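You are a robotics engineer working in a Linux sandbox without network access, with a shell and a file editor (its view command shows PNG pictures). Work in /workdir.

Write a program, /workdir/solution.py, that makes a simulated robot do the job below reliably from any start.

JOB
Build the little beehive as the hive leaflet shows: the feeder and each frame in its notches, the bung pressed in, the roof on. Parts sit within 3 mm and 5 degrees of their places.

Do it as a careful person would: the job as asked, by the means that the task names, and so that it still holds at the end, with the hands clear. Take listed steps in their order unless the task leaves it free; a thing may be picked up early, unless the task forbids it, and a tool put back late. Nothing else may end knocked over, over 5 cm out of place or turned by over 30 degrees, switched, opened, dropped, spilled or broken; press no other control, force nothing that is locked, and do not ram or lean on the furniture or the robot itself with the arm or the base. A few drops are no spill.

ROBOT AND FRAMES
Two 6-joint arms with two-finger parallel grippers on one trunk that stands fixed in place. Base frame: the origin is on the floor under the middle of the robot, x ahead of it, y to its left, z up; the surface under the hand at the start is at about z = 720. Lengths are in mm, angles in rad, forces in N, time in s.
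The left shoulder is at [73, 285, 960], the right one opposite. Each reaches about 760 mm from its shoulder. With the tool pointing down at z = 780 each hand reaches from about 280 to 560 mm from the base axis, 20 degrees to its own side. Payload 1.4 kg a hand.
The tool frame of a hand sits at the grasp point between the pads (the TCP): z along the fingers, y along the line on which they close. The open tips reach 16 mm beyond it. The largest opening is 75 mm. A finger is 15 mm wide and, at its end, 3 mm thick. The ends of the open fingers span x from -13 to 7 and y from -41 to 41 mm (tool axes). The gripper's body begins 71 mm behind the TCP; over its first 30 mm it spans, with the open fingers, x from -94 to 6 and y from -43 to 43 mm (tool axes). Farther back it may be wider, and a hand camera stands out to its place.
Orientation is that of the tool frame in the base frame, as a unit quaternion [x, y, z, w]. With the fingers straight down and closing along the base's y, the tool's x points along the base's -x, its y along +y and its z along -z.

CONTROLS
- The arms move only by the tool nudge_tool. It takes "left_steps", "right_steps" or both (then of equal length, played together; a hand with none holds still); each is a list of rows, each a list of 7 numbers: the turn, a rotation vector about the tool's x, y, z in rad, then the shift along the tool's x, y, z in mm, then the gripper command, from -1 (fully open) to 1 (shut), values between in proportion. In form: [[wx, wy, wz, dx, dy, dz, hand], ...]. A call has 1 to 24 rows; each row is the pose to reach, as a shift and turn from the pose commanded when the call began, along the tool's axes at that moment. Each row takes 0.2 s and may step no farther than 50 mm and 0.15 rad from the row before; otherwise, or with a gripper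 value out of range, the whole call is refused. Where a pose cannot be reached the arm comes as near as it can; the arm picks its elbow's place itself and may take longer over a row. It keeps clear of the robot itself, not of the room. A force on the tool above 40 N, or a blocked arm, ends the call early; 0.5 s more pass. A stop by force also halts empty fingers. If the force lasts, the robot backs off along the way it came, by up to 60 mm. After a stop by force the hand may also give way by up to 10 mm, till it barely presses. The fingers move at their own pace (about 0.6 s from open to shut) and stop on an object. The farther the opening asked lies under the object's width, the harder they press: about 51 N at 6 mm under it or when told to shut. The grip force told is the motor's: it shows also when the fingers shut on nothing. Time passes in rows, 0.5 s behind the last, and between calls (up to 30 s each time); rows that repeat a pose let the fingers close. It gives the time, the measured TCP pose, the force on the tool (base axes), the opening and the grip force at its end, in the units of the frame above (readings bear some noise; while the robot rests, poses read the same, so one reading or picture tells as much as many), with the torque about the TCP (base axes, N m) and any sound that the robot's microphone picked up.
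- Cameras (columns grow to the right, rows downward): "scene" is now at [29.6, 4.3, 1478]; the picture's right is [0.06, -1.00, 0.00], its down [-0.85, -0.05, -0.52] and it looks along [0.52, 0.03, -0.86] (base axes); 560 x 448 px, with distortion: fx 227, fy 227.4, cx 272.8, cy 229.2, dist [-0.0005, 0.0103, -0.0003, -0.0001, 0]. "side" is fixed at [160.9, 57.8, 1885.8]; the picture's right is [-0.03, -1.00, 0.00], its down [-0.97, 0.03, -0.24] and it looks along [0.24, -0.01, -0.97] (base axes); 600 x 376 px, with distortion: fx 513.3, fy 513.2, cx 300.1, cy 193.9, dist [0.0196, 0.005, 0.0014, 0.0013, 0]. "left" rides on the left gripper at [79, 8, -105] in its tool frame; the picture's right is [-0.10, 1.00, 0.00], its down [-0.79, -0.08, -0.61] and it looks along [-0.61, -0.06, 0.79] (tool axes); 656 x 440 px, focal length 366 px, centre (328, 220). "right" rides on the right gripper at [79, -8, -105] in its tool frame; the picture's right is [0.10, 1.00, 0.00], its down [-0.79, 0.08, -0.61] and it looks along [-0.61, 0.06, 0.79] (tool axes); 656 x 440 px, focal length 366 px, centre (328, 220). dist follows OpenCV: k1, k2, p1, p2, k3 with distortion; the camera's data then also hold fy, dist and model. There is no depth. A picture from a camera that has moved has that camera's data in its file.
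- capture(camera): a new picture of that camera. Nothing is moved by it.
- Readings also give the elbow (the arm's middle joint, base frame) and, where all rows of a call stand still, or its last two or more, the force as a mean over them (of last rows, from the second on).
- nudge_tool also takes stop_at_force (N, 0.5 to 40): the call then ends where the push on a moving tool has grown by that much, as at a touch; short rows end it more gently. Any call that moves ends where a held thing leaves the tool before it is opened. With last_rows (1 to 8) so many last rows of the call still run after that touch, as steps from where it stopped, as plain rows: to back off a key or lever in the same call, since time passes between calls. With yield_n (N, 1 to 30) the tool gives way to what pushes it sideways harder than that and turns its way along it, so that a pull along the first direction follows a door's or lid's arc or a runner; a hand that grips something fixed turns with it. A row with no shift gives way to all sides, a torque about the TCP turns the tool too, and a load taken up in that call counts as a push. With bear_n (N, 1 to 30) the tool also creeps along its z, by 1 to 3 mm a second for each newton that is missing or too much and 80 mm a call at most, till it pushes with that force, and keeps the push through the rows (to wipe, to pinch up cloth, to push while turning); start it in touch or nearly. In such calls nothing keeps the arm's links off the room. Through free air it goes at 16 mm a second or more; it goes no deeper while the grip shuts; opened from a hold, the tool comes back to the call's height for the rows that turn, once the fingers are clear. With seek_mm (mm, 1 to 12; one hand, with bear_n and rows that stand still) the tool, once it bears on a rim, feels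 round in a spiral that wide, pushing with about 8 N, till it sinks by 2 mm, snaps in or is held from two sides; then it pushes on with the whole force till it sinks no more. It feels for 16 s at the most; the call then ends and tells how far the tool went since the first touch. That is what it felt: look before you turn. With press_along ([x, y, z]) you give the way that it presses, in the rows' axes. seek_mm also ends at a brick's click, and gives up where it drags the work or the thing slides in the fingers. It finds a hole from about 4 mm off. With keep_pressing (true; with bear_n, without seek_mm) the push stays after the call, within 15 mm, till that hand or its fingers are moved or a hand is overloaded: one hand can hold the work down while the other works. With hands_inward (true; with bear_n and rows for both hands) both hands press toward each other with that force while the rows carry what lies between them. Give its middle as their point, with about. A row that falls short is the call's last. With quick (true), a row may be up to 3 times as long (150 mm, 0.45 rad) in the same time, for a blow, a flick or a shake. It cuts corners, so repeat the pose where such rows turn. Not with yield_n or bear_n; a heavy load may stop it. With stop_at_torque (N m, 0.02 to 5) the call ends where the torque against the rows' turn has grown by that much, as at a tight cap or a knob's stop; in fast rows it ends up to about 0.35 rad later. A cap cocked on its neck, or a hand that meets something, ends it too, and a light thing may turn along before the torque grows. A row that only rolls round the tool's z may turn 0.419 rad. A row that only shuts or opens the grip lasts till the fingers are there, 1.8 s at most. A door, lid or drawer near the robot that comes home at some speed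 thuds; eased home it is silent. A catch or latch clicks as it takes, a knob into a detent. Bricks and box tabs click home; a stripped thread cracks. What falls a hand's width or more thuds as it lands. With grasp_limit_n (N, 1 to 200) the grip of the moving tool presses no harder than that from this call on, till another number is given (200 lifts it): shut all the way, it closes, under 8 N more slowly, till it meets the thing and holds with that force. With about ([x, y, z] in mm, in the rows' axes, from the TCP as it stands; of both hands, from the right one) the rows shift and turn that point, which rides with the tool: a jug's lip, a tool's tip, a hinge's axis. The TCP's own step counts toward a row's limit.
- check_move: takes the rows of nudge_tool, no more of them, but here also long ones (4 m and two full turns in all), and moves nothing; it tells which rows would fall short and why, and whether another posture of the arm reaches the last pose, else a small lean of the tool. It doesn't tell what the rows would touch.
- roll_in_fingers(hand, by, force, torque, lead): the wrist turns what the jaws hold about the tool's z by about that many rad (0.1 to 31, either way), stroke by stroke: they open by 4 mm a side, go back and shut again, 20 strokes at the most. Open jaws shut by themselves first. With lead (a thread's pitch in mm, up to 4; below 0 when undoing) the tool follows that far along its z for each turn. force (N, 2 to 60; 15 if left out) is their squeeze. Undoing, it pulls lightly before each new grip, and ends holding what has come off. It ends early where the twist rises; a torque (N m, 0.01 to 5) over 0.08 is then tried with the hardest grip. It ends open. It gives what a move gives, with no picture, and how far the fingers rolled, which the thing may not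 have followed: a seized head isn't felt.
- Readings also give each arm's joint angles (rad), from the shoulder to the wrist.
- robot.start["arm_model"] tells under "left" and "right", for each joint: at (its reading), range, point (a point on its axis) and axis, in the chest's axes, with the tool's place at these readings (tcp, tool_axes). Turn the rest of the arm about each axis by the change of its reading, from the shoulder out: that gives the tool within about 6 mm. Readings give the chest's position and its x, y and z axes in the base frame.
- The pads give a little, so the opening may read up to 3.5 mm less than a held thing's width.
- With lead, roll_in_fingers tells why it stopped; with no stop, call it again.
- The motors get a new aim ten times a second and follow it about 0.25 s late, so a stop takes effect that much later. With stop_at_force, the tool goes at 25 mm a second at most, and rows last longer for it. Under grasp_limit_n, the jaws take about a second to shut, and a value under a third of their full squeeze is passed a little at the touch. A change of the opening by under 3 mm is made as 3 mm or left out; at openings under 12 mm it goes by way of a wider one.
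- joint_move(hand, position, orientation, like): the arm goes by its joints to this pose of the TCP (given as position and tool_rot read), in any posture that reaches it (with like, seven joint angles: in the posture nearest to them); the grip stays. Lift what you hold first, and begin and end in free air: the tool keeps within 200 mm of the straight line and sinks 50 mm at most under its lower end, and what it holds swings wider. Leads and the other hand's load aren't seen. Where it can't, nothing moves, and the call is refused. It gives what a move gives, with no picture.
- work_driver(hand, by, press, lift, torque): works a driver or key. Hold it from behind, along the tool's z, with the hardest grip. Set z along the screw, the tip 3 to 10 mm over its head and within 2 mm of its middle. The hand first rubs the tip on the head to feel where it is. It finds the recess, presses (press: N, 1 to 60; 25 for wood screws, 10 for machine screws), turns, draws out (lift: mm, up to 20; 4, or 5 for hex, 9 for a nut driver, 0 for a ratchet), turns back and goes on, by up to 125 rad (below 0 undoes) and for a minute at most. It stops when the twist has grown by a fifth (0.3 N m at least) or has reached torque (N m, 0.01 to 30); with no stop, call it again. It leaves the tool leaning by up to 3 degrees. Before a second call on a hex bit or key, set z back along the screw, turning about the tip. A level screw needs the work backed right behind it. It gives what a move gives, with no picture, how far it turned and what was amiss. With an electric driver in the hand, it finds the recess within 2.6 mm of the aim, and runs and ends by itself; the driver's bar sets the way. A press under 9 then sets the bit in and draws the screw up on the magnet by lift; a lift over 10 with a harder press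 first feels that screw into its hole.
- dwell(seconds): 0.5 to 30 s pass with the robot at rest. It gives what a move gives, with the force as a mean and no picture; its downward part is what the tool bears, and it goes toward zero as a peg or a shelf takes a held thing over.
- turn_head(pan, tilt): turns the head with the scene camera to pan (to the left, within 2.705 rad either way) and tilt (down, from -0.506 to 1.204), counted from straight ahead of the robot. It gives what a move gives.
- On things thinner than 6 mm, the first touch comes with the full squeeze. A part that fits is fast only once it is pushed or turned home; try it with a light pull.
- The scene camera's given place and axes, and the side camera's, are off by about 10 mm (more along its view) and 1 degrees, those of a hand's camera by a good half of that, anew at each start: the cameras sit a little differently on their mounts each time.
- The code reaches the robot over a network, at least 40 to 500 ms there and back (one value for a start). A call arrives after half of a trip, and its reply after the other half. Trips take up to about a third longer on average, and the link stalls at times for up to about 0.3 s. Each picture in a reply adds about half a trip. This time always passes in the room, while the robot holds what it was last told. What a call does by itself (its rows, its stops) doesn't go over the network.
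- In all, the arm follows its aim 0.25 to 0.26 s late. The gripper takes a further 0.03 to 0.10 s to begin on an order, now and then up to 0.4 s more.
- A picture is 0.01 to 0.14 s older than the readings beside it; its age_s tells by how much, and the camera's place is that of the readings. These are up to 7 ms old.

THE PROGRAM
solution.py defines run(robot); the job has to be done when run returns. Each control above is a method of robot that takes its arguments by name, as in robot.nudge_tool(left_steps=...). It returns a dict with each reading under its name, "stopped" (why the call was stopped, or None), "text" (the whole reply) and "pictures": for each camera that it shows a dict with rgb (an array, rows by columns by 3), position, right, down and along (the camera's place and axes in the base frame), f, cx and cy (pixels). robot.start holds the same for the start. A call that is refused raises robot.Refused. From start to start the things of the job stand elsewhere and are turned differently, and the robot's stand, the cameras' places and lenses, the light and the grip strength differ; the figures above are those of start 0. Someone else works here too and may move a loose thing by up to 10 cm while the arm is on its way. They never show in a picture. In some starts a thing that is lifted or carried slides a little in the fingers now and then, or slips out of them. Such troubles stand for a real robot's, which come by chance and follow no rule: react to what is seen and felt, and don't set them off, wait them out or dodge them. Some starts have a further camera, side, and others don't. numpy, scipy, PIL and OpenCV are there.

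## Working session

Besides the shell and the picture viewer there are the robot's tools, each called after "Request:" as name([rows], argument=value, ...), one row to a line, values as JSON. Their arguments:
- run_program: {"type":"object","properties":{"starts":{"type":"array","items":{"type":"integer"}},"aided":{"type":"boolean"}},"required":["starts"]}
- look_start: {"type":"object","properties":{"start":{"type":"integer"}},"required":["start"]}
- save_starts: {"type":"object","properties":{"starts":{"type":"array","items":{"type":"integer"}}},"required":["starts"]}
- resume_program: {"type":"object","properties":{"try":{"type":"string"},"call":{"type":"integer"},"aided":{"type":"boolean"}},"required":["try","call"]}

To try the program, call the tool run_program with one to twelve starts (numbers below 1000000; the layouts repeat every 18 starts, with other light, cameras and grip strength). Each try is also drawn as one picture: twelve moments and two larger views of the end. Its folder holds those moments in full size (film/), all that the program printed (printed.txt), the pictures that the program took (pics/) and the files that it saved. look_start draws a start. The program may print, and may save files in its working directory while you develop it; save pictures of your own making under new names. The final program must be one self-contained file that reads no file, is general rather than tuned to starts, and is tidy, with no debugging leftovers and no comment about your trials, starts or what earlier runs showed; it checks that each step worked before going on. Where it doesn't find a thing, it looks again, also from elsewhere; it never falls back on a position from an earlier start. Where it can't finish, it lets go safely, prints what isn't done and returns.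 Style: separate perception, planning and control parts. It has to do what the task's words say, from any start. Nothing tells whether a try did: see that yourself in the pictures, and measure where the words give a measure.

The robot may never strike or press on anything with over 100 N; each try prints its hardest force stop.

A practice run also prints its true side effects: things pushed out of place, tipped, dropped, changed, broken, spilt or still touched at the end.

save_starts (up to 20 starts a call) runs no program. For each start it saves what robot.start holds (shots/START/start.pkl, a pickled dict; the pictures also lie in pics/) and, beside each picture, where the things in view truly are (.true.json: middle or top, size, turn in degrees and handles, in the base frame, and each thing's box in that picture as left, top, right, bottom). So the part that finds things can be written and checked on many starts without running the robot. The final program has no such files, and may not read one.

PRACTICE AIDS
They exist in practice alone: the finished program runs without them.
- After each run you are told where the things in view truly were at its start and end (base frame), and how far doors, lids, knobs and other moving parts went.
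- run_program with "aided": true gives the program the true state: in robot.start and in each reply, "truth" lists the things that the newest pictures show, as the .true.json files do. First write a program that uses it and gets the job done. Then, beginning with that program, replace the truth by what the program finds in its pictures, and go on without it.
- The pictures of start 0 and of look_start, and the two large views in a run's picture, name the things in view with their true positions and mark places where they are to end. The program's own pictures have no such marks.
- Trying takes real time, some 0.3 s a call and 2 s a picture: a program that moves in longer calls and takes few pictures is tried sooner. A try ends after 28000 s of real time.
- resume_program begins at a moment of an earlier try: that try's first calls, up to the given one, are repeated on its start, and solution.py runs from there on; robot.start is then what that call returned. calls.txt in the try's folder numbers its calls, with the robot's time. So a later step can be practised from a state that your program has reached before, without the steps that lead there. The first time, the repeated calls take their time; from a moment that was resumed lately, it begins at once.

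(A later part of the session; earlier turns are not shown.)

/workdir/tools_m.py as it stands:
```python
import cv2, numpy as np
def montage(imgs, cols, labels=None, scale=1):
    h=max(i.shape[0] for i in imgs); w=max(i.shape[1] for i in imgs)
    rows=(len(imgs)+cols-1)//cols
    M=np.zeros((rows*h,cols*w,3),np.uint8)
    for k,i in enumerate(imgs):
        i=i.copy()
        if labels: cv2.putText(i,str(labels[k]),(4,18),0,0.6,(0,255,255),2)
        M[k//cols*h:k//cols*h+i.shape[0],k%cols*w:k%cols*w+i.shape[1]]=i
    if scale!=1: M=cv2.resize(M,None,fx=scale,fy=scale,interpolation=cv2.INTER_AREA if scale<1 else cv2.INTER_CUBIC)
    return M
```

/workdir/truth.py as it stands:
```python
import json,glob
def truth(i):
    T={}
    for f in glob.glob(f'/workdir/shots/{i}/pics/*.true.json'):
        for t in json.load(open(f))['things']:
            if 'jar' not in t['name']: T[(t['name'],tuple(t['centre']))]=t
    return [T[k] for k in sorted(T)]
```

```bash
cd /workdir && for s in 130 132; do echo == $s; awk '/^PLAN roof/{f=1} f' runs/035_start$s/log.txt | grep -v "^shot" | cut -c1-150 | head -130; done
```

```text
== 130
PLAN roof None
  go right [ 277.3 -417.6 1236.6] call 426
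  go left [566.3 401.7 899.4] call 427
   see roof True 0.80 n400 [ 1.8 -0.7  1.7 -0.1 -0.7 -1.4]
  fingers left 0 0.0 41.6 [-0.7, 0.6, 0.2]
  go left [670.3 414.1 827.6] call 430
   see roof True 0.75/0.75 n240 [ 1.5 -1.2  1.6  0.  -0.4 -0.1]
  line_up [0.6 1.4] call 434
  bear -0.3 [665.7 410.2 788.9] [-3.4, 0.2, 1.4] call 436
  bear -1.0 [663.8 410.7 788.7] [0.6, 0.2, 10.0] call 437
  glide left [-60.   0.   0.] [602.3 411.1 788.9] tilt 38 call 444
  bear 0.0 [603.7 411.  790.7] [-6.0, -2.3, -0.4] call 445
  go left [503.6 390.8 926. ] call 447
  go left [460.8 484.5 917.8] call 449
   see floor True 0.80 n189 [ 0.9  3.3 -2.2  0.2  0.1  0.2]
  search roof 0.83:284(662,411,759|5/0) 0.51:41(672,296,762|4/1) 0.39:-53(624,407,757|4/1)
  misfit roof [ 387.1 -117.5    7.5] sd [3.  3.  3.1 1.  1.  0.9] [ 71.8 380.1 -23.6]
PLAN roof None
  go left [510.7 407.6 878.1] call 451
   see roof True 0.81 n400 [ 3.3 -2.1 -0.3  0.2 -0.1 -0.1]
  fingers left 0 0.0 44.8 [-0.3, 0.4, -0.3]
  go left [697.6 414.1 821.7] call 454
   see roof True 0.79 n130 [-6.4 -1.8 -5.4  0.   1.2  0.3]
  line_up [0.9 0.2] call 457
  bear -0.3 [698.8 413.8 791.3] [1.2, -0.1, 3.6] call 459
  bear -0.15 [699.4 412.6 791. ] [-3.3, -1.2, 2.0] call 460
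  glide left [-135.1   -1.5    0. ] [566.6 411.8 794.2] tilt 52 call 472
  bear 0.0 [568.6 409.6 795.3] [3.4, 2.0, -3.6] call 473
  go left [391.7 389.8 921.7] call 475
   see floor True 0.74 n106 [ 0.6  2.7 -1.8  0.2  0.1  0.2]
  go left [387.2 358.  927.1] call 477
  search roof 0.85:247(544,408,759|7/1) 0.52:48(521,402,763|6/5) 0.46:3(581,412,763|5/0)
  misfit roof [ 375.8 -116.3    8.7] sd [3.  2.9 3.  1.  1.  1. ] [-46.  372.6 -23.8]
PLAN roof ['l~ w15 t89 a0 @[ 0.  0. 57.]', 'r w15 t75 a0 @[ 0. 24. 55.]']
  go left [551.3 393.6 849.2] call 479
   see roof True 0.82 n154 [-3.3  2.3 -5.2  0.6  1.8  0.3]
  line_up [1.8 0.6] call 483
PRINT Trouble: the left fingers met something on their way to the roof.
  go left [ 296.4  297.2 1232.9] call 487
  misfit roof [ 377.  -120.2    9.1] sd [1.6 1.4 1.3 0.4 0.8 0.3] [-48.4 373.9 -28.1]
PLAN roof ['l w15 t15 a0 @[ 0. 24. 57.]', 'r w15 t65 a0 @[ 0. 34. 56.]']
  go left [548.8 414.5 851.3] call 488
   see roof False 0.37/0.62 n134 [-13.8   4.7   2.6   1.2  -1.5  -0.4]
  search roof 0.63:31(524,423,754|7/1) 0.60:24(534,385,766|6/2) 0.50:12(453,417,765|7/7)
  go left [403.8 387.5 896.5] call 490
   see floor True 0.79 n111 [ 2.1 -0.9  3.3 -0.  -0.4 -0. ]
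  search roof 0.76:175(543,410,756|7/1) 0.63:104(538,383,763|7/2) 0.60:86(535,385,771|7/3)
  misfit roof [ 379.  -120.2    9.6] sd [3.2 3.1 3.4 1.4 1.4 1.3] [-48.3 375.8 -26.8]
PLAN roof ['l w15 t14 a0 @[ 0.  0. 57.]', 'r w15 t65 a0 @[  0. -34.  56.]']
  go left [544.7 396.8 843.2] call 492
   see roof True 0.43/0.87 n151 [-20.1  -2.3 -13.   -0.4   2.7  -0.6]
  misfit roof [ 376.1 -127.6    9.1] sd [1.8 1.7 1.9 0.3 0.9 0.4] [-66.1 370.  -37.8]
PLAN roof ['l w15 t14 a0 @[ 0.  0. 57.]', 'r w15 t65 a0 @[  0. -34.  56.]']
  go left [537.2 393.1 829.9] call 494
   see roof False 0.28/0.43 n157 [  1.7  -2.9  -5.1  -4.4   2.  -10.1]
  search roof 0.71:43(559,424,767|7/1) 0.64:26(486,467,761|178/0) 0.57:22(560,374,762|83/1)
  misfit roof [ 391.8 -108.9    9. ] sd [3.2 3.2 3.5 1.4 1.4 1.3] [-31.3 390.6 -16. ]
PLAN roof ['l~ w15 t89 a0 @[ 0.  0. 57.]', 'r w15 t75 a0 @[ 0. 24. 55.]']
  go left [558.1 406.7 848.5] call 497
   see roof True 0.75/0.78 n135 [-7.1 -0.7 -6.  -0.1  2.5 -0.1]
  line_up [1.2 1.7] call 499
  line_up [1.3 2.3] call 500
  fingers left 0 15.7 59.1 [-1.7, -0.2, 0.9]
   see roof True 0.73/0.72/0.77 n99 [ 0.  -9.4 -2.6 -0.3 -0.5 -0.1]
PLAN roof ['l~ w15 t82 a0 @[ 0. -0. 58.]', 'r w46 t89 a0 @[-79.   0.  23.]']
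  go left [ 372.1   19.5 1029.6] call 505
   see roof True 0.74/0.71/0.81 n95 [ -0.1 -14.   -0.4   0.1   0.2  -0.1]
  go right [ 366.3  -77.6 1144.2] call 507
   see roof True 0.73/0.76/0.80 n211 [  1.5 -14.2   3.3   0.2   0.5  -1.1]
  line_up [0.8 1.4] call 511
  line_up [1.3 1.5] call 512
  fingers right 0 43.6 59.2 [0.0, -1.6, -0.4]
  bear 0.0 [ 370.7   19.8 1027.6] [1.0, 0.2, -1.8] call 514
  bear 0.3 [ 386.5  -43.2 1102.5] [-3.2, -2.7, -5.4] call 515
  fingers left 36 35.8 0.1 [1.1, -1.1, 0.4]
   see roof True 0.75/0.75/0.75 n174 [-2.5 -3.8  1.2 -0.  -0.4  0.3]
PLAN roof ['r w46 t89 a0 @[-78.   2.  22.]']
  go left [ 294.4  298.6 1236.1] call 519
  go right [495.2  39.6 928.5] call 522
  go left [ 495.6  179.  1029.7] call 523
   see box True 0.76/0.75 n142 [ -3.8 -10.3  -3.7  -1.1   0.7   0.2]
   see roof True 0.74/0.73/0.73 n172 [ 0.6  0.6  0.5 -0.1 -0.3  1.1]
   see box True 0.81 n149 [-3.1 -0.  -2.1  0.1  0.3 -0.1]
   see roof True 0.70/0.70/0.70/0.71 n391 [-3.5  0.4  1.2  0.3  0.3  0.7]
  line_up [ 0.9 -0.4] call 526
   see box True 0.87 n106 [ 0.1 -0.2  0.4  0.2 -0.   0.3]
   see roof True 0.73/0.74/0.76 n171 [ 1.  -0.4  0.  -0.2 -0.1 -0.2]
   see box True 0.80 n141 [-0.3  0.2  0.   0.  -0.  -0.2]
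   see roof True 0.70/0.70/0.69/0.69 n411 [-2.   2.2  0.5  0.4  0.3  0.3]
  line_up [1.1 0.2] call 531
  feel True [0.9 1.4] [-2.1, -3.4, -0.2] call 535
  bear -0.15 [496.6  40.  866.9] [-0.2, 0.3, 2.5] call 536
   see box True 0.69/0.70 n76 [ 1.8 -2.  -0.9  0.3 -0.   0.1]
   see roof True 0.71/0.73/0.76 n177 [ 1.6 -8.5  2.1 -0.2 -1.7 -0.4]
   see box True 0.74/0.78 n86 [-0.   0.7 -0.   0.  -0.  -0. ]
   see roof True 0.72/0.72/0.72/0.72 n416 [-0.4  0.4  0.5  0.4  0.1  0.2]
  misfit roof [1.4 0.5 0.4] sd [0.5 0.7 0.6 0.3 0.3 0.2] [-0.6  1.5 94.4]
  bear 0.0 [494.1  43.3 867.6] [-1.9, -1.9, 2.2] call 539
  fingers right 62 61.6 0.1 [-0.7, 0.4, 0.7]
  misfit roof [1.8 1.  0.4] sd [1.4 1.5 1.4 1.  1.1 1. ] [-0.9  1.9 95.1]
   see box True 0.80 n99 [ 0.2  0.1  0.2 -0.  -0.  -0. ]
   see roof True 0.72/0.73 n432 [-0.5  0.3 -0.4  0.4  0.7 -0. ]
   see box True 0.72/0.77 n105 [ 1.4 -2.1 -0.6  0.  -0.4 -0. ]
   see roof True 0.74/0.75 n214 [-0.  -0.9 -1.4 -0.3  0.5 -0.1]
  misfit roof [1.5 1.1 0.5] sd [0.4 0.5 0.5 0.2 0.3 0.2] [-1.4  1.5 93.8]
  misfit roof [1.5 1.1 0.5] sd [0.4 0.5 0.5 0.2 0.3 0.2] [-1.4  1.5 93.8]
  misfit roof [1.5 1.1 0.5] sd [0.4 0.5 0.5 0.2 0.3 0.2] [-1.4  1.5 93.8]
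  go left [ 293.   300.9 1239.2] call 544
  go right [ 273.9 -421.3 1233.1] call 546
PRINT The hive is built.
== 132
PLAN roof None
  go right [ 274.9 -414.8 1234.8] call 426
  go left [501.  383.3 899.6] call 427
   see floor True 0.81 n127 [-0.5  1.6 -1.7  0.1  0.2  0.2]
   see roof True 0.73/0.74 n383 [-0.5  4.4  2.1  0.1 -0.2 -0.9]
  fingers left 0 0.0 41.7 [-1.8, -0.3, -0.9]
  go left [668.5 362.7 818.7] call 430
   see roof True 0.85 n137 [ 2.2  1.6  0.2  0.1 -0.2 -0.3]
  line_up [ 0.8 -1.6] call 433
  bear -0.3 [667.2 364.2 790.2] [4.3, 1.0, 2.1] call 435
  bear -0.15 [667.  364.1 790.3] [-0.3, 0.4, 1.0] call 436
  glide left [-87.1   1.3   0. ] [582.5 366.7 793.1] tilt 40 call 444
  bear 0.0 [583.6 365.4 795.4] [1.6, 0.0, -0.2] call 445
  go left [413.6 390.5 936.6] call 447
   see floor True 0.77 n95 [-0.7  0.4 -1.   0.   0.1  0. ]
  go left [429.8 280.2 936.8] call 449
  search roof 0.78:279(567,367,759|173/0) 0.52:47(491,371,751|174/1) 0.40:-26(610,249,758|85/4)
  misfit roof [ 331.8 -118.5    5.7] sd [3.  2.9 3.  1.  1.  0.9] [  4.  331.8 -23.6]
PLAN roof ['l w15 t34 a0 @[ 0.  0. 57.]', 'l w15 t64 a0 @[ 0. 12. 56.]']
  go left [562.1 331.2 834.4] call 451
   see roof True 0.83 n158 [ 0.3 -2.  -0.3 -0.4  0.1 -0.3]
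  line_up [0.6 0.4] call 453
  line_up [1.4 0. ] call 455
  fingers left 0 15.7 55.9 [-1.5, 1.1, 0.8]
   see roof True 0.48/0.58/0.85 n142 [ -0.8  -4.3 -19.4   0.6   0.7  -0.1]
PLAN roof ['l w15 t35 a0 @[-0.  4. 77.]', 'l w15 t64 a0 @[ 0. -0. 56.]']
  go left [549.  357.3 832.1] call 460
   see roof True 0.87 n140 [ 0.1  0.1 -0.   0.1  0.1  0.1]
  bear -0.15 [548.9 355.4 809.7] [-3.0, 0.1, 2.0] call 464
  bear 0.0 [549.2 355.9 809.6] [-5.4, -1.0, -1.2] call 465
  fingers left 40 39.2 0.1 [0.7, 0.6, 0.1]
  misfit roof [ 320.1 -115.3   89.9] sd [2.7 2.8 2.4 2.  2.  2. ] [ -7.5 319.8 -24.2]
PLAN roof ['l w15 t64 a0 @[ 0. 12. 56.]']
  go left [489.6 356.2 812.4] call 469
   see roof True 0.87 n154 [-0.7  0.8 -0.1 -1.2 -0.1 -0.2]
  line_up [1.5 1.2] call 471
  line_up [0.9 0.6] call 474
  fingers left 0 15.7 56.0 [-1.1, 0.3, 1.3]
   see roof None 0.00 n0 [0. 0. 0. 0. 0. 0.]
PLAN roof ['l w15 t65 a0 @[ 0. 12. 56.]']
  go left [559.6  53.  964.1] call 480
  go right [ 405.9  -72.8 1011.1] call 481
   see box None 0.00 n0 [0. 0. 0. 0. 0. 0.]
   see roof None 0.00 n0 [0. 0. 0. 0. 0. 0.]
   see box True 0.80 n227 [-1.1  0.5 -0.5 -0.   0.1 -0.2]
   see roof True 0.82 n216 [-1.3 -0.2  2.4 -0.3  0.5  0. ]
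  line_up [ 0.7 -2.5] call 484
   see box None 0.00 n0 [0. 0. 0. 0. 0. 0.]
   see roof None 0.00 n0 [ 0.  0. -0.  0.  0.  0.]
   see box True 0.81 n215 [ 0.1 -0.1  0.  -0.  -0.  -0.1]
   see roof True 0.76/0.75/0.75/0.75 n267 [-0.7 -0.2 -0.7  0.1  0.   0.1]
  line_up [0.7 0.7] call 490
  feel False [ 1.9 35.1] [3.2, 1.4, 2.0] call 492
   see box None 0.00 n0 [0. 0. 0. 0. 0. 0.]
   see roof None 0.00 n0 [ 0.1  0.9 -1.1  0.8 -0.1  0. ]
   see box True 0.79 n215 [ 0.  -0.2  0.1  0.  -0.  -0. ]
   see roof True 0.76/0.78/0.79/0.79 n270 [-0.8  0.8  1.   1.7  0.3  0.1]
  line_up [ 0.7 -1.2] call 498
  feel False [ 0.7 36.8] [6.5, 0.1, 2.2] call 500
   see box None 0.00 n0 [-0.  0.  0.  0.  0.  0.]
   see roof None 0.00 n0 [0. 0. 0. 0. 0. 0.]
   see box True 0.79 n214 [-0.1 -0.1  0.  -0.   0.  -0. ]
   see roof True 0.70/0.69/0.72/0.71 n271 [-0.   1.7 -0.3  1.1 -0.  -0. ]
  line_up [1.4 0.2] call 507
  feel True [1.4 1.4] [-7.3, -1.0, -0.5] call 512
  bear -0.15 [558.7  54.9 901.6] [3.1, 0.8, 4.4] call 513
   see box None 0.00 n0 [0. 0. 0. 0. 0. 0.]
   see roof None 0.00 n0 [-0.  0.  0.  0.  0.  0.]
   see box True 0.84 n164 [ 0.2 -0.   0.3 -0.   0.  -0. ]
   see roof True 0.75/0.74/0.74/0.75 n352 [ 0.8 -0.2 -1.5  0.3 -0.3 -0.1]
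  misfit roof [ 0.3 -1.3  0.3] sd [0.9 0.6 0.8 0.3 0.4 0.2] [ 0.1  0.2 93.2]
  bear 0.0 [559.3  55.  901.2] [-4.6, 0.3, -0.6] call 516
  fingers left 40 39.8 0.0 [-1.2, 0.3, 0.2]
  misfit roof [ 0.5 -0.6  0.3] sd [1.6 1.5 1.5 1.1 1.1 1. ] [-0.4  0.3 93.7]
   see box None 0.00 n0 [-0.  0.  0.  0.  0.  0.]
   see roof True 0.74/0.82 n197 [ 1.  -7.2 -0.5  0.1 -0.3  0.2]
   see box True 0.82 n143 [-0.1 -0.1  0.1 -0.   0.   0. ]
   see roof True 0.75/0.74 n381 [ 0.   6.5 -0.   0.   0.1 -0.4]
  misfit roof [ 4.  -1.6  0.7] sd [0.6 1.2 0.7 0.2 0.2 0.3] [ 0.4 -4.  93.1]
  go left [399.  116.1 950.2] call 521
   see box True 0.92 n38 [-0.4 -0.2 -0.1 -0.   0.   0.2]
   see roof True 0.70/0.68 n367 [ 1.8  5.  -0.   0.2  0.1 -0.7]
  misfit roof [ 2.7 -1.7  0.5] sd [0.5 1.  0.4 0.1 0.2 0.2] [ 0.9 -2.5 93.1]
  misfit roof [ 2.7 -1.7  0.5] sd [0.5 1.  0.4 0.1 0.2 0.2] [ 0.9 -2.5 93.1]
  go left [ 299.7  299.7 1236.7] call 523
  go right [ 277.3 -417.  1236.6] call 524
PRINT The hive is built.
```

```bash
cd /workdir && awk '/^PLAN roof/{f=1} f' runs/035_start132/log.txt | cut -c1-150 | sed -n 18,48p; cat zoom.py show.py; cat src/f_seen_eyes.py
```

```text
   see floor True 0.77 n95 [-0.7  0.4 -1.   0.   0.1  0. ]
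  go left [429.8 280.2 936.8] call 449
shot 128 left call 450 t 941 real 3704 cpu 349 mem 675
  search roof 0.78:279(567,367,759|173/0) 0.52:47(491,371,751|174/1) 0.40:-26(610,249,758|85/4)
  misfit roof [ 331.8 -118.5    5.7] sd [3.  2.9 3.  1.  1.  0.9] [  4.  331.8 -23.6]
PLAN roof ['l w15 t34 a0 @[ 0.  0. 57.]', 'l w15 t64 a0 @[ 0. 12. 56.]']
  go left [562.1 331.2 834.4] call 451
shot 129 left call 452 t 974 real 3885 cpu 455 mem 675
   see roof True 0.83 n158 [ 0.3 -2.  -0.3 -0.4  0.1 -0.3]
  line_up [0.6 0.4] call 453
  line_up [1.4 0. ] call 455
  fingers left 0 15.7 55.9 [-1.5, 1.1, 0.8]
shot 130 left call 458 t 983 real 3911 cpu 456 mem 675
   see roof True 0.48/0.58/0.85 n142 [ -0.8  -4.3 -19.4   0.6   0.7  -0.1]
PLAN roof ['l w15 t35 a0 @[-0.  4. 77.]', 'l w15 t64 a0 @[ 0. -0. 56.]']
  go left [549.  357.3 832.1] call 460
shot 131 left call 461 t 995 real 3949 cpu 462 mem 675
   see roof True 0.87 n140 [ 0.1  0.1 -0.   0.1  0.1  0.1]
  bear -0.15 [548.9 355.4 809.7] [-3.0, 0.1, 2.0] call 464
  bear 0.0 [549.2 355.9 809.6] [-5.4, -1.0, -1.2] call 465
  fingers left 40 39.2 0.1 [0.7, 0.6, 0.1]
  misfit roof [ 320.1 -115.3   89.9] sd [2.7 2.8 2.4 2.  2.  2. ] [ -7.5 319.8 -24.2]
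PLAN roof ['l w15 t64 a0 @[ 0. 12. 56.]']
  go left [489.6 356.2 812.4] call 469
shot 132 left call 470 t 1008 real 3982 cpu 463 mem 675
   see roof True 0.87 n154 [-0.7  0.8 -0.1 -1.2 -0.1 -0.2]
  line_up [1.5 1.2] call 471
  line_up [0.9 0.6] call 474
  fingers left 0 15.7 56.0 [-1.1, 0.3, 1.3]
shot 133 left call 477 t 1019 real 4010 cpu 465 mem 675
   see roof None 0.00 n0 [0. 0. 0. 0. 0. 0.]
# zoom.py part run shots.. : close-ups; magenta belief before, green best fit with a wide doubt
from lib import *
name,run=sys.argv[1:3]; I=[];L=[]; S=5
for n in map(int,sys.argv[3:]):
    w,h,p=load(run,n); v=View(w,h,p); Eyes(None,w).see_base(h,p,SEATS[name].base); v=View(w,h,p)
    T,C=w.in_camera(h,name,[(name,doubt_about(part_of(name).body.middle,4,4))]); m=fit_body(p,part_of(name).body,T,C,v.screens(name))
    im=overlay(v,[(name,T),(name,m.T,(0,255,0)),(SEATS[name].base,v.back@w.pose(SEATS[name].base),(255,255,0))],S); c=(p.size-p.project(apply(T,part_of(name).body.middle)))*S; x,y=c.astype(int); r=230 if h!=w.holder[name] else 300
    I.append(cv2.resize(im[max(y-r,0):y+r,max(x-r,0):x+r],(460,460))); L.append('%d %.2f n%d %s'%(n,m.score,m.count,to_twist(inverse(T)@m.T)[:3].round()))
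cv2.imwrite('v/out.png',montage(I,4,L,1.0))
# show.py out cols scale run n...   : pictures with the belief after them (next shot's world is not used) drawn in
from lib import *
out,cols,scale,run=sys.argv[1],int(sys.argv[2]),float(sys.argv[3]),sys.argv[4]; I=[];L=[]
for n in map(int,sys.argv[5:]):
    w,h,p=load(run,n); v=View(w,h,p)
    I.append(overlay(v,[] if os.environ.get('RAW') else [(k,v.back@w.pose(k)) for k in w.holder],scale)); L.append('%d %s'%(n,h))
cv2.imwrite('v/'+out+'.png',montage(I,cols,L,1.0))
# ======================================================================================
# Perception IV: pictures from the hand cameras, and what they tell of known parts
# ======================================================================================

FAIR_FIT, GOOD_FIT, SURE_FIT = 0.55, 0.7, 0.78
LANDMARKS = ("floor", "box", "roof", "stock", "rack")


def arm_doubt(hand):
    """The doubt that what was learnt of an arm is wrong."""
    return [((hand, key), 0.3 * ARM_ERRORS[key]) for key in ("offset", "base")]


class Eyes:
    def __init__(self, robot, world):
        self.robot, self.world = robot, world
        self.told_shifts = {hand: [] for hand in SIDE}

    def shoot(self, hand):
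        """Takes a picture. Its camera's told place gives a steadier reading of the arm than the last move did."""
        picture = Picture(self.robot.capture(camera=hand)["pictures"][hand])
        tool, shifts = picture.told_pose @ inverse(CAMERA_MOUNT[hand]), self.told_shifts[hand]
        shifts.append(to_twist(inverse(tool) @ self.world.told[hand]))
        self.world.read(hand, tool @ from_twist(np.median(shifts, 0)))
        picture.lens = self.world.value[hand, "lens"].copy()
        return picture

    def see_fingers(self, hand, picture):
        """Learns how the camera sits on its hand."""
        match = fit_body(picture, finger_outline(round(self.world.width[hand], 1)), *self.world.in_camera(hand, hand))
        if match.score > 0.65:
            self.world.take_match(hand, hand, match, picture.lens)

    def see(self, hand, picture, name, need=FAIR_FIT, doubts=()):
        """Fits a part where it is believed to be; tells if it is there, or None where too little of it shows.

        While it fits poorly, ever greater doubts are tried; one that brings a clearly better fit is kept."""
        world, body = self.world, part_of(name).body
        screens = View(world, hand, picture).screens(name)
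        best, needed = fit_body(picture, body, *world.in_camera(hand, name), screens), ()
        if best.count < 20:
            return None
        for doubt in doubts:
            if best.score < SURE_FIT:
                match = fit_body(picture, body, *world.in_camera(hand, name, doubt), screens)
                if match.count > 0.6 * best.count and match.score - 6 / match.count > max(best.score, need) + 0.04:
                    best, needed = match, doubt
        if best.score > need:
            for key, covariance in needed:
                world.doubt(key, covariance)
            world.take_match(hand, name, best, picture.lens)
        return bool(best.score > need)

    def see_held(self, hand, picture, name):
        """Fits a held part, which may have slid between the pads or swung about them."""
        grip = inverse(self.world.value[name])
        little, *more = ([(name, doubt_about(grip, (mm, 0.2 * mm, mm), (0.15 * degrees, degrees, 0.15 * degrees)))]
                         for mm, degrees in ((1, 1.5), (4, 6), (10, 20)))
        self.world.doubt(*little[0])
        if self.world.holder[name] != hand:
            more.insert(1, more[0] + arm_doubt(hand))
        return self.see(hand, picture, name, 0.5, more)

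    def is_turned_round(self, hand, picture, name):
        """Whether a held part clearly shows in a pose that only looks like the one believed; it is then believed so."""
        world, part = self.world, part_of(name)
        view, doubt, turns = View(world, hand, picture), doubt_about(part.body.middle, 3, 2), [pose(), *part.lookalikes]
        weights = [Sighting(name, world.pose(name) @ T, doubt).add(view).weight for T in turns]
        turned = max(weights) > weights[0] + 22
        if turned:
            world.put(name, turns[np.argmax(weights)], doubt, on=name, holder=world.holder[name])
        return turned

    def see_base(self, hand, picture, name):
        """Fits a part of the hive; the crown lies loose on the box, and the floor on the table."""
        loose = name if name == "crown" else "floor"
        self.world.doubt(loose, spread((0.3, 0.3, 0), (0, 0, 0.1)))
        return self.see(hand, picture, name, FAIR_FIT, [[(loose, spread((4, 4, 0), (0, 0, 1.5)))] + arm_doubt(hand)])

    def see_landmark(self, hand, picture, but=()):
        """Pins the camera's pose down by the large resting part that shows best."""
        view, world = View(self.world, hand, picture), self.world
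        sizes = {name: len(Outline(picture, part_of(name).body, view.back @ world.pose(name), view.screens(name)))
                 for name in LANDMARKS if name in world.holder and name not in but and world.holder[name] not in SIDE}
        for name in sorted(sizes, key=sizes.get, reverse=True)[:2]:
            if sizes[name] > 80 and self.see(hand, picture, name, 0.62, [arm_doubt(hand)] * (sizes[name] > 200)):
                break

    def spot(self, hand, picture, name, zone, need, without=()):
        """Finds a large, level part in one picture, however little is known of the camera's pose."""
        world, known = self.world, name in self.world.holder
        rest = shift(z=world.pose(name)[2, 3] if known else TABLE if name == "floor" else BOARD)
        rests = [shift(z=error) @ rest for error in (15, 0, -15, -30, -45)]
        sightings = search([View(world, hand, picture, without)], name, rests, *zone)
        sightings = [s for s in sightings if not known or gap(s.T, world.pose(name))[1] < 45]
        if not sightings or sightings[0].rating < need:
            return False
        best = sightings[0]
        if not picture.inside(picture.project(apply(best.match.T, part_of(name).body.corners))).mean() > 0.8:
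            return False
        if not known:
            level = shift(*best.T[:2, 3]) @ turn("z", yaw_of(best.T)) @ rest
            world.put(name, level, spread((60, 60, 0.3), (0.1, 0.1, 10)))
        elif without:
            world.doubt(world.root(name), spread((60, 60, 0), (0, 0, 15)))
        world.take_match(hand, name, best.match, picture.lens)
        return True
```

```bash
cd /workdir && cat src/d_match.py
```

```text
# ======================================================================================
# Perception I: fitting a body's edges to one picture
# ======================================================================================

BINS = 12
HOP = 1.5  # pixels by which a search for a better fit spreads
BLUR = 0.85  # width (pixels) that the edges of every picture are brought to
SMALL = 4.0  # radius (mm) of a body whose size in a picture tells nothing of its distance


def evenly_sharp(rgb):
    """The picture, sharpened or softened to the usual blur. Its own blur shows in how much its edges mind more."""
    image = rgb.astype(np.float32)
    grey = np.log(image.mean(2) + 25)
    fine, coarse = (np.hypot(*np.gradient(g)) for g in (grey, cv2.GaussianBlur(grey, (0, 0), 1.5)))
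    edges = (coarse > np.percentile(coarse, 98)) & (coarse > 0.9 * cv2.dilate(coarse, np.ones((3, 3))))
    ratio = np.median(fine[edges] / coarse[edges]) if edges.any() else 2.0
    excess = min(1.5 ** 2 / max(ratio ** 2 - 1, 0.1) - BLUR ** 2, 1.0)
    if excess < 0:
        return cv2.GaussianBlur(image, (0, 0), np.sqrt(-excess) + 0.05)
    return np.maximum(image + excess / 1.1 ** 2 * (image - cv2.GaussianBlur(image, (0, 0), 1.1)), 0)


class Picture:
    """A camera picture, its lens, and maps of the nearest edge of each direction."""

    def __init__(self, data):
        self.rgb = data["rgb"]
        self.size = np.array(self.rgb.shape[1::-1])
        self.f = float(data["f"])
        self.centre = np.array([data["cx"], data["cy"]]) - 0.5
        self.lens = np.zeros(4)
        axes = np.array([data["right"], data["down"], data["along"]]).T
        self.told_pose = pose(data["position"], Rotation.from_matrix(axes).as_matrix())
        self.log = np.log(evenly_sharp(self.rgb) + 25)
        self._maps = None

    def project(self, points):
        """Pixels of points; the lens's errors are its scale, its centre and its radial bend."""
        ray = points[..., :2] / np.maximum(points[..., 2:], 1.0)
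        spread = np.minimum(ray[..., :1] ** 2 + ray[..., 1:] ** 2, 2.0)
        return ray * (self.f * (1 + self.lens[0] + self.lens[3] * spread)) + (self.centre + self.lens[1:3])

    def inside(self, pixels, border=3):
        return ((pixels > border) & (pixels < self.size - 1 - border)).all(-1)

    def index(self, pixels):
        column = np.clip(pixels[..., 0] + 0.5, 0, self.size[0] - 1).astype(np.int32)
        return np.clip(pixels[..., 1] + 0.5, 0, self.size[1] - 1).astype(np.int32), column

    @property
    def maps(self):
        """Per direction and pixel: the way (x, y) to the nearest edge, and its strength."""
        if self._maps is None:
            y, x = np.mgrid[-5:6, -5:6]
            normals = [(np.cos(a), np.sin(a)) for a in np.arange(BINS) * np.pi / BINS]
            slopes = []
            for nx, ny in normals:
                across, along = x * nx + y * ny, y * nx - x * ny
                kernel = across * np.exp(-across ** 2 / 1.1 - along ** 2 / 9.0)
                slope = cv2.filter2D(self.log, -1, (kernel / (kernel * across).sum()).astype(np.float32))
                slopes.append(np.sqrt(np.einsum("ijk,ijk->ij", slope, slope)))
            strongest = np.max(slopes, axis=0)
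            self.faint = float(np.clip(2.0 * np.percentile(strongest[::4, ::4], 25), 0.02, 0.06))
            grid = np.dstack(np.meshgrid(*map(np.arange, self.size))).astype(np.float32)
            self._maps = np.zeros((BINS, *strongest.shape, 3), np.float16)
            for out, slope, (nx, ny) in zip(self._maps, slopes, normals):
                before, after = (cv2.warpAffine(slope, np.float32([[1, 0, s * nx], [0, 1, s * ny]]), tuple(self.size),
                                                borderMode=cv2.BORDER_REPLICATE) for s in (1, -1))
                edge = (slope > before) & (slope >= after) & (slope > 0.88 * strongest) & (slope > 0.8 * self.faint)
                edge[0, 0] = True
                _, label = cv2.distanceTransformWithLabels((~edge).astype(np.uint8), cv2.DIST_L2, 5,
                                                           labelType=cv2.DIST_LABEL_PIXEL)
                a, b, c = before[edge], slope[edge], after[edge]
                offset = np.clip(0.5 * (a - c) / np.minimum(a - 2 * b + c, -1e-9), -0.5, 0.5)
                table = np.c_[grid[edge] + offset[:, None] * [nx, ny], b * b / (b * b + self.faint ** 2)]
                nearest = table.astype(np.float32)[label - 1]
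                nearest[..., :2] -= grid
                out[:] = nearest
        return self._maps

    def nearest_edge(self, pixels, bins):
        rows, columns = self.index(pixels)
        found = self.maps[bins, rows, columns].astype(float)
        return found[..., :2] + np.stack([columns, rows], -1) - pixels, found[..., 2]

    def edge_offsets(self, pixels, normals, sigma):
        """Sub-pixel way along each normal to the edges near by, with a weight and a match score."""
        reach = np.ceil(3 * sigma + 1)
        steps = np.arange(-reach - 0.5, reach + 0.51, 0.5)
        line = pixels[:, None] + steps[:, None] * normals[:, None]
        tangents = normals[:, None, ::-1] * [-1, 1]
        profile = sum(cv2.remap(self.log, (line + k * tangents).astype(np.float32), None, cv2.INTER_LINEAR,
                                borderMode=cv2.BORDER_REPLICATE) for k in range(-2, 3)) / 5
        slope = np.linalg.norm(profile[:, 2:] - profile[:, :-2], axis=2)
        a, b, c = slope[:, :-2], slope[:, 1:-1], slope[:, 2:]
        way = steps[2:-2] + np.clip(0.25 * (a - c) / np.minimum(a - 2 * b + c, -1e-9), -0.5, 0.5)
        weight = ((b > a) & (b >= c)) * b * b / (b * b + self.faint ** 2) * np.exp(-way ** 2 / (2 * sigma ** 2))
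        total = weight.sum(1)
        return (weight * way).sum(1) / (total + 1e-9), total / (total + 0.25), weight.max(1)


def direction_bins(normals):
    return np.round(np.arctan2(normals[..., 1], normals[..., 0]) * BINS / np.pi).astype(int) % BINS


def unscreened(points, keep, screens):
    """Strikes from `keep` those points (given in the camera) that the screens hide."""
    for screen, S, grow in screens:
        back = inverse(S)
        if keep.any():
            keep[keep] = ~screen.hides(apply(back, points[keep]), back[:3, 3], grow, start=2.5)
    return keep


class Outline:
    """The edge points of a body that a picture should show, about evenly spread over it."""

    def __init__(self, picture, body, T, screens=(), spacing=4.0):
        index = body.visible(inverse(T)[:3, 3])
        points = apply(T, body.points[index])
        pixels = picture.project(points)
        step = picture.project(points + body.along[index] @ T[:3, :3].T) - pixels
        length = np.linalg.norm(step, axis=1)
        keep = (points[:, 2] > 20) & picture.inside(pixels)
        keep &= (index * 0.618034) % 1 < length * body.spacing / spacing
        keep = unscreened(points, keep, screens)
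        self.index = index[keep]
        self.points = body.points[self.index]
        self.pixels, self.lengths = pixels[keep], length[keep] * body.spacing
        self.normals = unit(step[keep])[:, ::-1] * [-1, 1]
        self.picture = picture

    def __len__(self):
        return len(self.index)

    def jacobian(self, T):
        """Pixels, and their motion along the normals per twist of the body and per error of the lens."""
        p, n, f = apply(T, self.points), self.normals, self.picture.f
        ray = p[:, :2] / p[:, 2:]
        outward = (n * ray).sum(1)
        a = np.c_[n, -outward] * (f / p[:, 2:]) @ T[:3, :3]
        return self.picture.project(p), np.c_[a, np.cross(self.points, a),
                                              f * outward, n, f * outward * (ray ** 2).sum(1)]


class Match:
    """A fitted pose in the camera, what the picture alone tells of it, how well it fits, and (as a covariance)
    how far off other poses lie that fit about as well."""

    def __init__(self, T, information=None, pull=None, score=0.0, count=0, merit=-np.inf):
        self.T, self.information, self.pull = T, information, pull
        self.score, self.count, self.merit = score, count, merit
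        self.rivalry = np.zeros((6, 6))


def scatter_fit(picture, outline, T, covariance):
    """Twists of T that fit best, found by running many starts to their nearest edges at once."""
    J = outline.jacobian(T)[1][:, :6]
    root = np.linalg.cholesky(covariance)
    spreads = np.linalg.svd(J @ root, compute_uv=False) / np.sqrt(len(J))
    starts = int(np.clip(40 * np.prod(np.maximum(spreads / 3, 1)), 60, 800))
    twists = np.random.default_rng(0).normal(size=(starts, 6)) @ root.T * 1.2
    twists[0] = 0
    prior, bins = np.linalg.inv(covariance), direction_bins(outline.normals)
    pairs = (J[:, :, None] * J[:, None]).reshape(-1, 36)
    widest = np.clip(0.6 * np.linalg.norm(spreads), 1.5, 8)
    for step, sigma in enumerate(np.r_[widest, np.geomspace(widest, 1.3, 9), 1.1]):
        poses = np.tile(np.eye(4), (len(twists), 1, 1))
        poses[:, :3, :3], poses[:, :3, 3] = Rotation.from_rotvec(twists[:, 3:]).as_matrix(), twists[:, :3]
        pixels = picture.project(apply(T @ poses, outline.points))
        way, strength = picture.nearest_edge(pixels, bins)
        error = (way * outline.normals).sum(-1)
        weight = strength * np.exp(-(error ** 2 + 0.2 * (way ** 2).sum(-1)) / (2.4 * sigma ** 2))
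        weight *= picture.inside(pixels, 0)
        merit = 0.3 * weight.sum(1) - 0.5 * np.einsum("ki,ij,kj->k", twists, prior, twists)
        noise = 8 * sigma
        H = (weight @ pairs).reshape(-1, 6, 6) / noise + prior
        twists = twists + 1.3 * np.linalg.solve(H, ((weight * error) @ J / noise - twists @ prior)[..., None])[..., 0]
        if step in (3, 5, 7):
            twists = twists[np.argsort(-merit)[:max(8, len(twists) // 2)]]
    best = []
    for twist in twists[np.argsort(-merit)]:
        if len(best) < 3 and all(np.sqrt(np.mean((J @ (twist - other)) ** 2)) > 1.0 for other in best):
            best.append(twist)
    return best


def polish_fit(picture, body, T, expected, covariance, screens):
    """Sub-pixel fit from T on, held near the expected pose by its covariance."""
    prior = np.linalg.inv(covariance)
    for step, sigma in enumerate((2.0, 1.5, 1.2, 1.0, 1.0, 0.8, 0.8)):
        if step in (0, 3):
            outline = Outline(picture, body, T, screens)
            if len(outline) < 8:
                return Match(T)
        pixels, J = outline.jacobian(T)
        error, weight, score = picture.edge_offsets(pixels, outline.normals, sigma)
        hits = np.bincount(body.edge[outline.index], weight)[body.edge[outline.index]]
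        weight = weight / (0.5 + 0.12 * hits)
        information, pull = J.T @ (J * weight[:, None]), J.T @ (weight * error)
        off = to_twist(inverse(expected) @ T)
        match = Match(T, information, pull, score.mean(), len(outline),
                      0.3 * (score - 0.3).sum() - 0.5 * off @ prior @ off)
        T = T @ from_twist(1.2 * np.linalg.solve(information[:6, :6] + prior, pull[:6] - prior @ off))
    return match


def fit_body(picture, body, T, covariance, screens=()):
    """Best fit of the body near the pose T (in the camera), whose twist has this covariance.

    Close parallel edges make for false fits next to the true one, so the search hops on from the best so far."""
    fits, best, scatter = [], Match(T), covariance
    for _ in range(3):
        outline = Outline(picture, body, best.T, screens)
        if len(outline) > 300:
            outline = Outline(picture, body, best.T, screens, spacing=4.0 * len(outline) / 260)
        if len(outline) < 8:
            break
        J = outline.jacobian(best.T)[1][:, :6]
        if fits:
            scatter = np.linalg.inv(np.linalg.inv(covariance) / 2 + J.T @ J / len(J) / HOP ** 2)
        fits += [polish_fit(picture, body, best.T @ from_twist(twist), T, covariance, screens)
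                 for twist in scatter_fit(picture, outline, best.T, scatter)
                 if not fits or np.sqrt(np.mean((J @ twist) ** 2)) > 0.7]
        before, best = best, max(fits, key=lambda match: match.merit)
        if not best.count or best.merit < before.merit + 0.5 or best.score > 0.87:
            break
    if best.count:
        odds = np.exp([(match.merit - best.merit) / (1.5 + 0.006 * best.count) for match in fits])
        twists = np.array([to_twist(inverse(best.T) @ match.T) for match in fits])
        farther = np.r_[body.middle - inverse(best.T)[:3, 3], 0, 0, 0] * (SMALL / body.radius) ** 2
        best.rivalry = twists.T @ (twists * odds[:, None]) / odds.sum() + np.outer(farther, farther)
    return best
```

```bash
cd /workdir && export OMP_NUM_THREADS=1 OPENBLAS_NUM_THREADS=1; cat lib.py | head -60; python show.py out 2 1.0 035_start132 129 130 131 132
```

```text
import sys,pickle,glob,os,time,json
for f in sorted(glob.glob('/workdir/src/*.py')): exec(compile(open(f).read(),f,'exec'))
from tools_m import montage
from truth import truth
np.set_printoptions(precision=2,suppress=True,linewidth=170)
DEG=np.array([1,1,1,57.3,57.3,57.3])
NAME={'hive floor':'floor','hive box':'box','entrance slide':'slide','syrup feeder':'feeder','comb frame':'frame','crown board':'crown','cork bung':'bung','hive roof':'roof','frame board':'rack'}
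def tilt_of(T): return np.degrees(np.arccos(np.clip(T[2, 2], -1, 1)))
def overlay(view,items,scale=1.0):
    im=cv2.resize(view.picture.rgb[...,::-1],None,fx=scale,fy=scale,interpolation=cv2.INTER_CUBIC)
    for n,T,*c in items:
        for u in (Outline(view.picture,part_of(n).body,T,view.screens(n),spacing=3).pixels+.5)*scale-.5: cv2.circle(im,tuple((u*16).astype(int)),14,c[0] if c else (255,0,255),-1,cv2.LINE_AA,4)
    return np.ascontiguousarray(im[::-1,::-1])
def load(run,n):
    d=pickle.load(open(glob.glob('/workdir/runs/%s'%run)[0]+'/s%03d.pkl'%n,'rb'))
    w=World.__new__(World); w.cramped=False; w.__dict__.update(d['world']); w.__dict__.setdefault('surveyed_site',w.pose('floor') if d['world'].get('surveyed') else None); dd=dict(d['data']); dd['rgb']=cv2.imdecode(dd['rgb'],1)
    p=Picture(dd); p.lens=w.value[d['hand'],'lens'].copy(); return w,d['hand'],p
```

View /workdir/v/out.png

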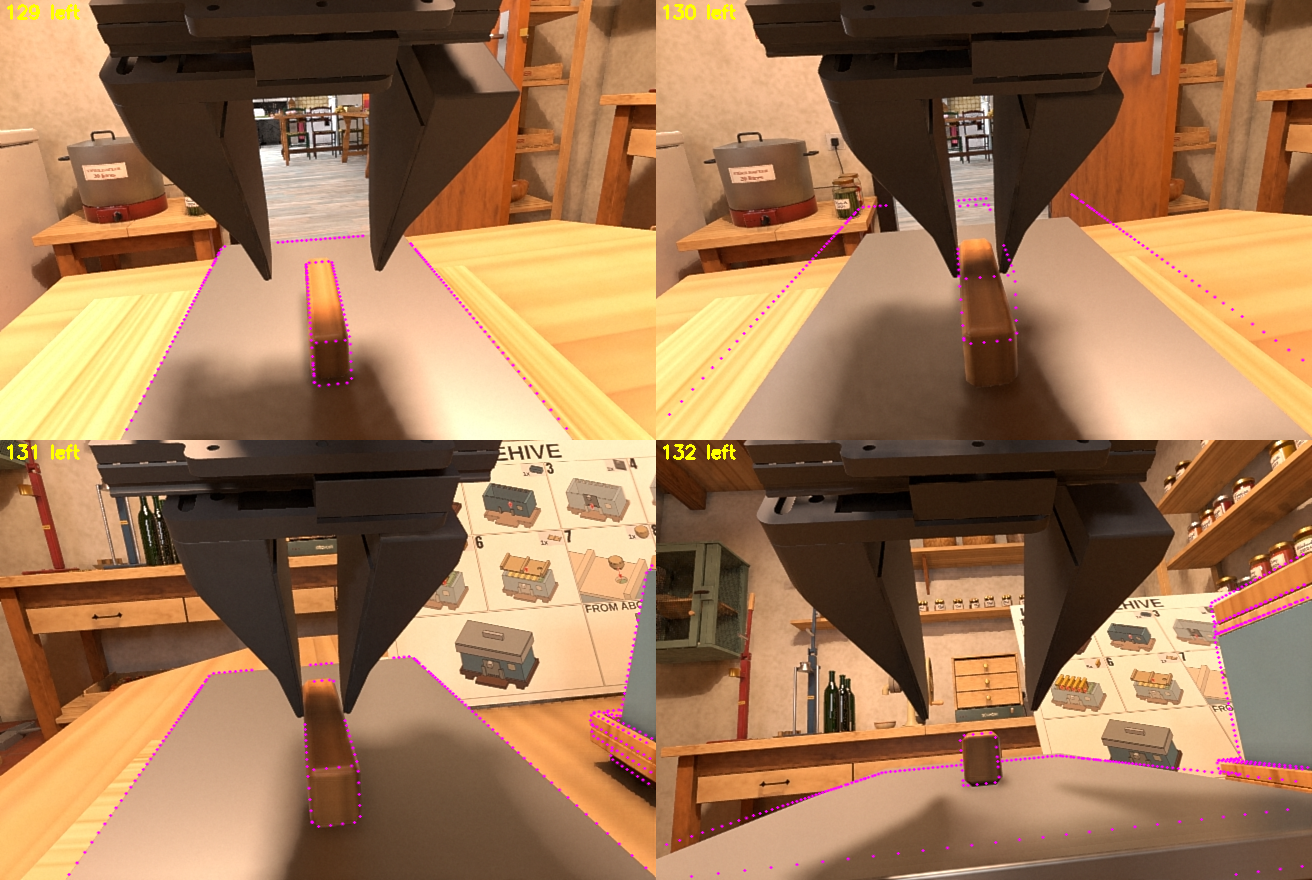

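```bash
cd /workdir && export OMP_NUM_THREADS=1 OPENBLAS_NUM_THREADS=1; awk '/^PLAN roof/{f=1} f' runs/035_start130/log.txt | cut -c1-150 | sed -n 36,82p
```

```text
shot 137 left call 476 t 896 real 3709 cpu 370 mem 627
   see floor True 0.74 n106 [ 0.6  2.7 -1.8  0.2  0.1  0.2]
  go left [387.2 358.  927.1] call 477
shot 138 left call 478 t 899 real 3723 cpu 371 mem 627
  search roof 0.85:247(544,408,759|7/1) 0.52:48(521,402,763|6/5) 0.46:3(581,412,763|5/0)
  misfit roof [ 375.8 -116.3    8.7] sd [3.  2.9 3.  1.  1.  1. ] [-46.  372.6 -23.8]
PLAN roof ['l~ w15 t89 a0 @[ 0.  0. 57.]', 'r w15 t75 a0 @[ 0. 24. 55.]']
  go left [551.3 393.6 849.2] call 479
shot 139 left call 480 t 932 real 3851 cpu 412 mem 627
   see roof True 0.82 n154 [-3.3  2.3 -5.2  0.6  1.8  0.3]
  line_up [1.8 0.6] call 483
PRINT Trouble: the left fingers met something on their way to the roof.
  go left [ 296.4  297.2 1232.9] call 487
  misfit roof [ 377.  -120.2    9.1] sd [1.6 1.4 1.3 0.4 0.8 0.3] [-48.4 373.9 -28.1]
PLAN roof ['l w15 t15 a0 @[ 0. 24. 57.]', 'r w15 t65 a0 @[ 0. 34. 56.]']
  go left [548.8 414.5 851.3] call 488
shot 140 left call 489 t 951 real 3891 cpu 415 mem 627
   see roof False 0.37/0.62 n134 [-13.8   4.7   2.6   1.2  -1.5  -0.4]
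  search roof 0.63:31(524,423,754|7/1) 0.60:24(534,385,766|6/2) 0.50:12(453,417,765|7/7)
  go left [403.8 387.5 896.5] call 490
shot 141 left call 491 t 959 real 3911 cpu 419 mem 627
   see floor True 0.79 n111 [ 2.1 -0.9  3.3 -0.  -0.4 -0. ]
  search roof 0.76:175(543,410,756|7/1) 0.63:104(538,383,763|7/2) 0.60:86(535,385,771|7/3)
  misfit roof [ 379.  -120.2    9.6] sd [3.2 3.1 3.4 1.4 1.4 1.3] [-48.3 375.8 -26.8]
PLAN roof ['l w15 t14 a0 @[ 0.  0. 57.]', 'r w15 t65 a0 @[  0. -34.  56.]']
  go left [544.7 396.8 843.2] call 492
shot 142 left call 493 t 979 real 3965 cpu 435 mem 627
   see roof True 0.43/0.87 n151 [-20.1  -2.3 -13.   -0.4   2.7  -0.6]
  misfit roof [ 376.1 -127.6    9.1] sd [1.8 1.7 1.9 0.3 0.9 0.4] [-66.1 370.  -37.8]
PLAN roof ['l w15 t14 a0 @[ 0.  0. 57.]', 'r w15 t65 a0 @[  0. -34.  56.]']
  go left [537.2 393.1 829.9] call 494
shot 143 left call 495 t 1010 real 4069 cpu 484 mem 627
   see roof False 0.28/0.43 n157 [  1.7  -2.9  -5.1  -4.4   2.  -10.1]
  search roof 0.71:43(559,424,767|7/1) 0.64:26(486,467,761|178/0) 0.57:22(560,374,762|83/1)
  misfit roof [ 391.8 -108.9    9. ] sd [3.2 3.2 3.5 1.4 1.4 1.3] [-31.3 390.6 -16. ]
PLAN roof ['l~ w15 t89 a0 @[ 0.  0. 57.]', 'r w15 t75 a0 @[ 0. 24. 55.]']
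  go left [558.1 406.7 848.5] call 497
shot 144 left call 498 t 1028 real 4108 cpu 492 mem 627
   see roof True 0.75/0.78 n135 [-7.1 -0.7 -6.  -0.1  2.5 -0.1]
  line_up [1.2 1.7] call 499
  line_up [1.3 2.3] call 500
  fingers left 0 15.7 59.1 [-1.7, -0.2, 0.9]
shot 145 left call 503 t 1036 real 4127 cpu 493 mem 627
   see roof True 0.73/0.72/0.77 n99 [ 0.  -9.4 -2.6 -0.3 -0.5 -0.1]
PLAN roof ['l~ w15 t82 a0 @[ 0. -0. 58.]', 'r w46 t89 a0 @[-79.   0.  23.]']
  go left [ 372.1   19.5 1029.6] call 505
shot 146 left call 506 t 1048 real 4173 cpu 497 mem 627
```

```bash
cd /workdir && export OMP_NUM_THREADS=1 OPENBLAS_NUM_THREADS=1; python show.py out 2 1.0 035_start130 139 140 141 142 143 144
```

```text
(no output)
```

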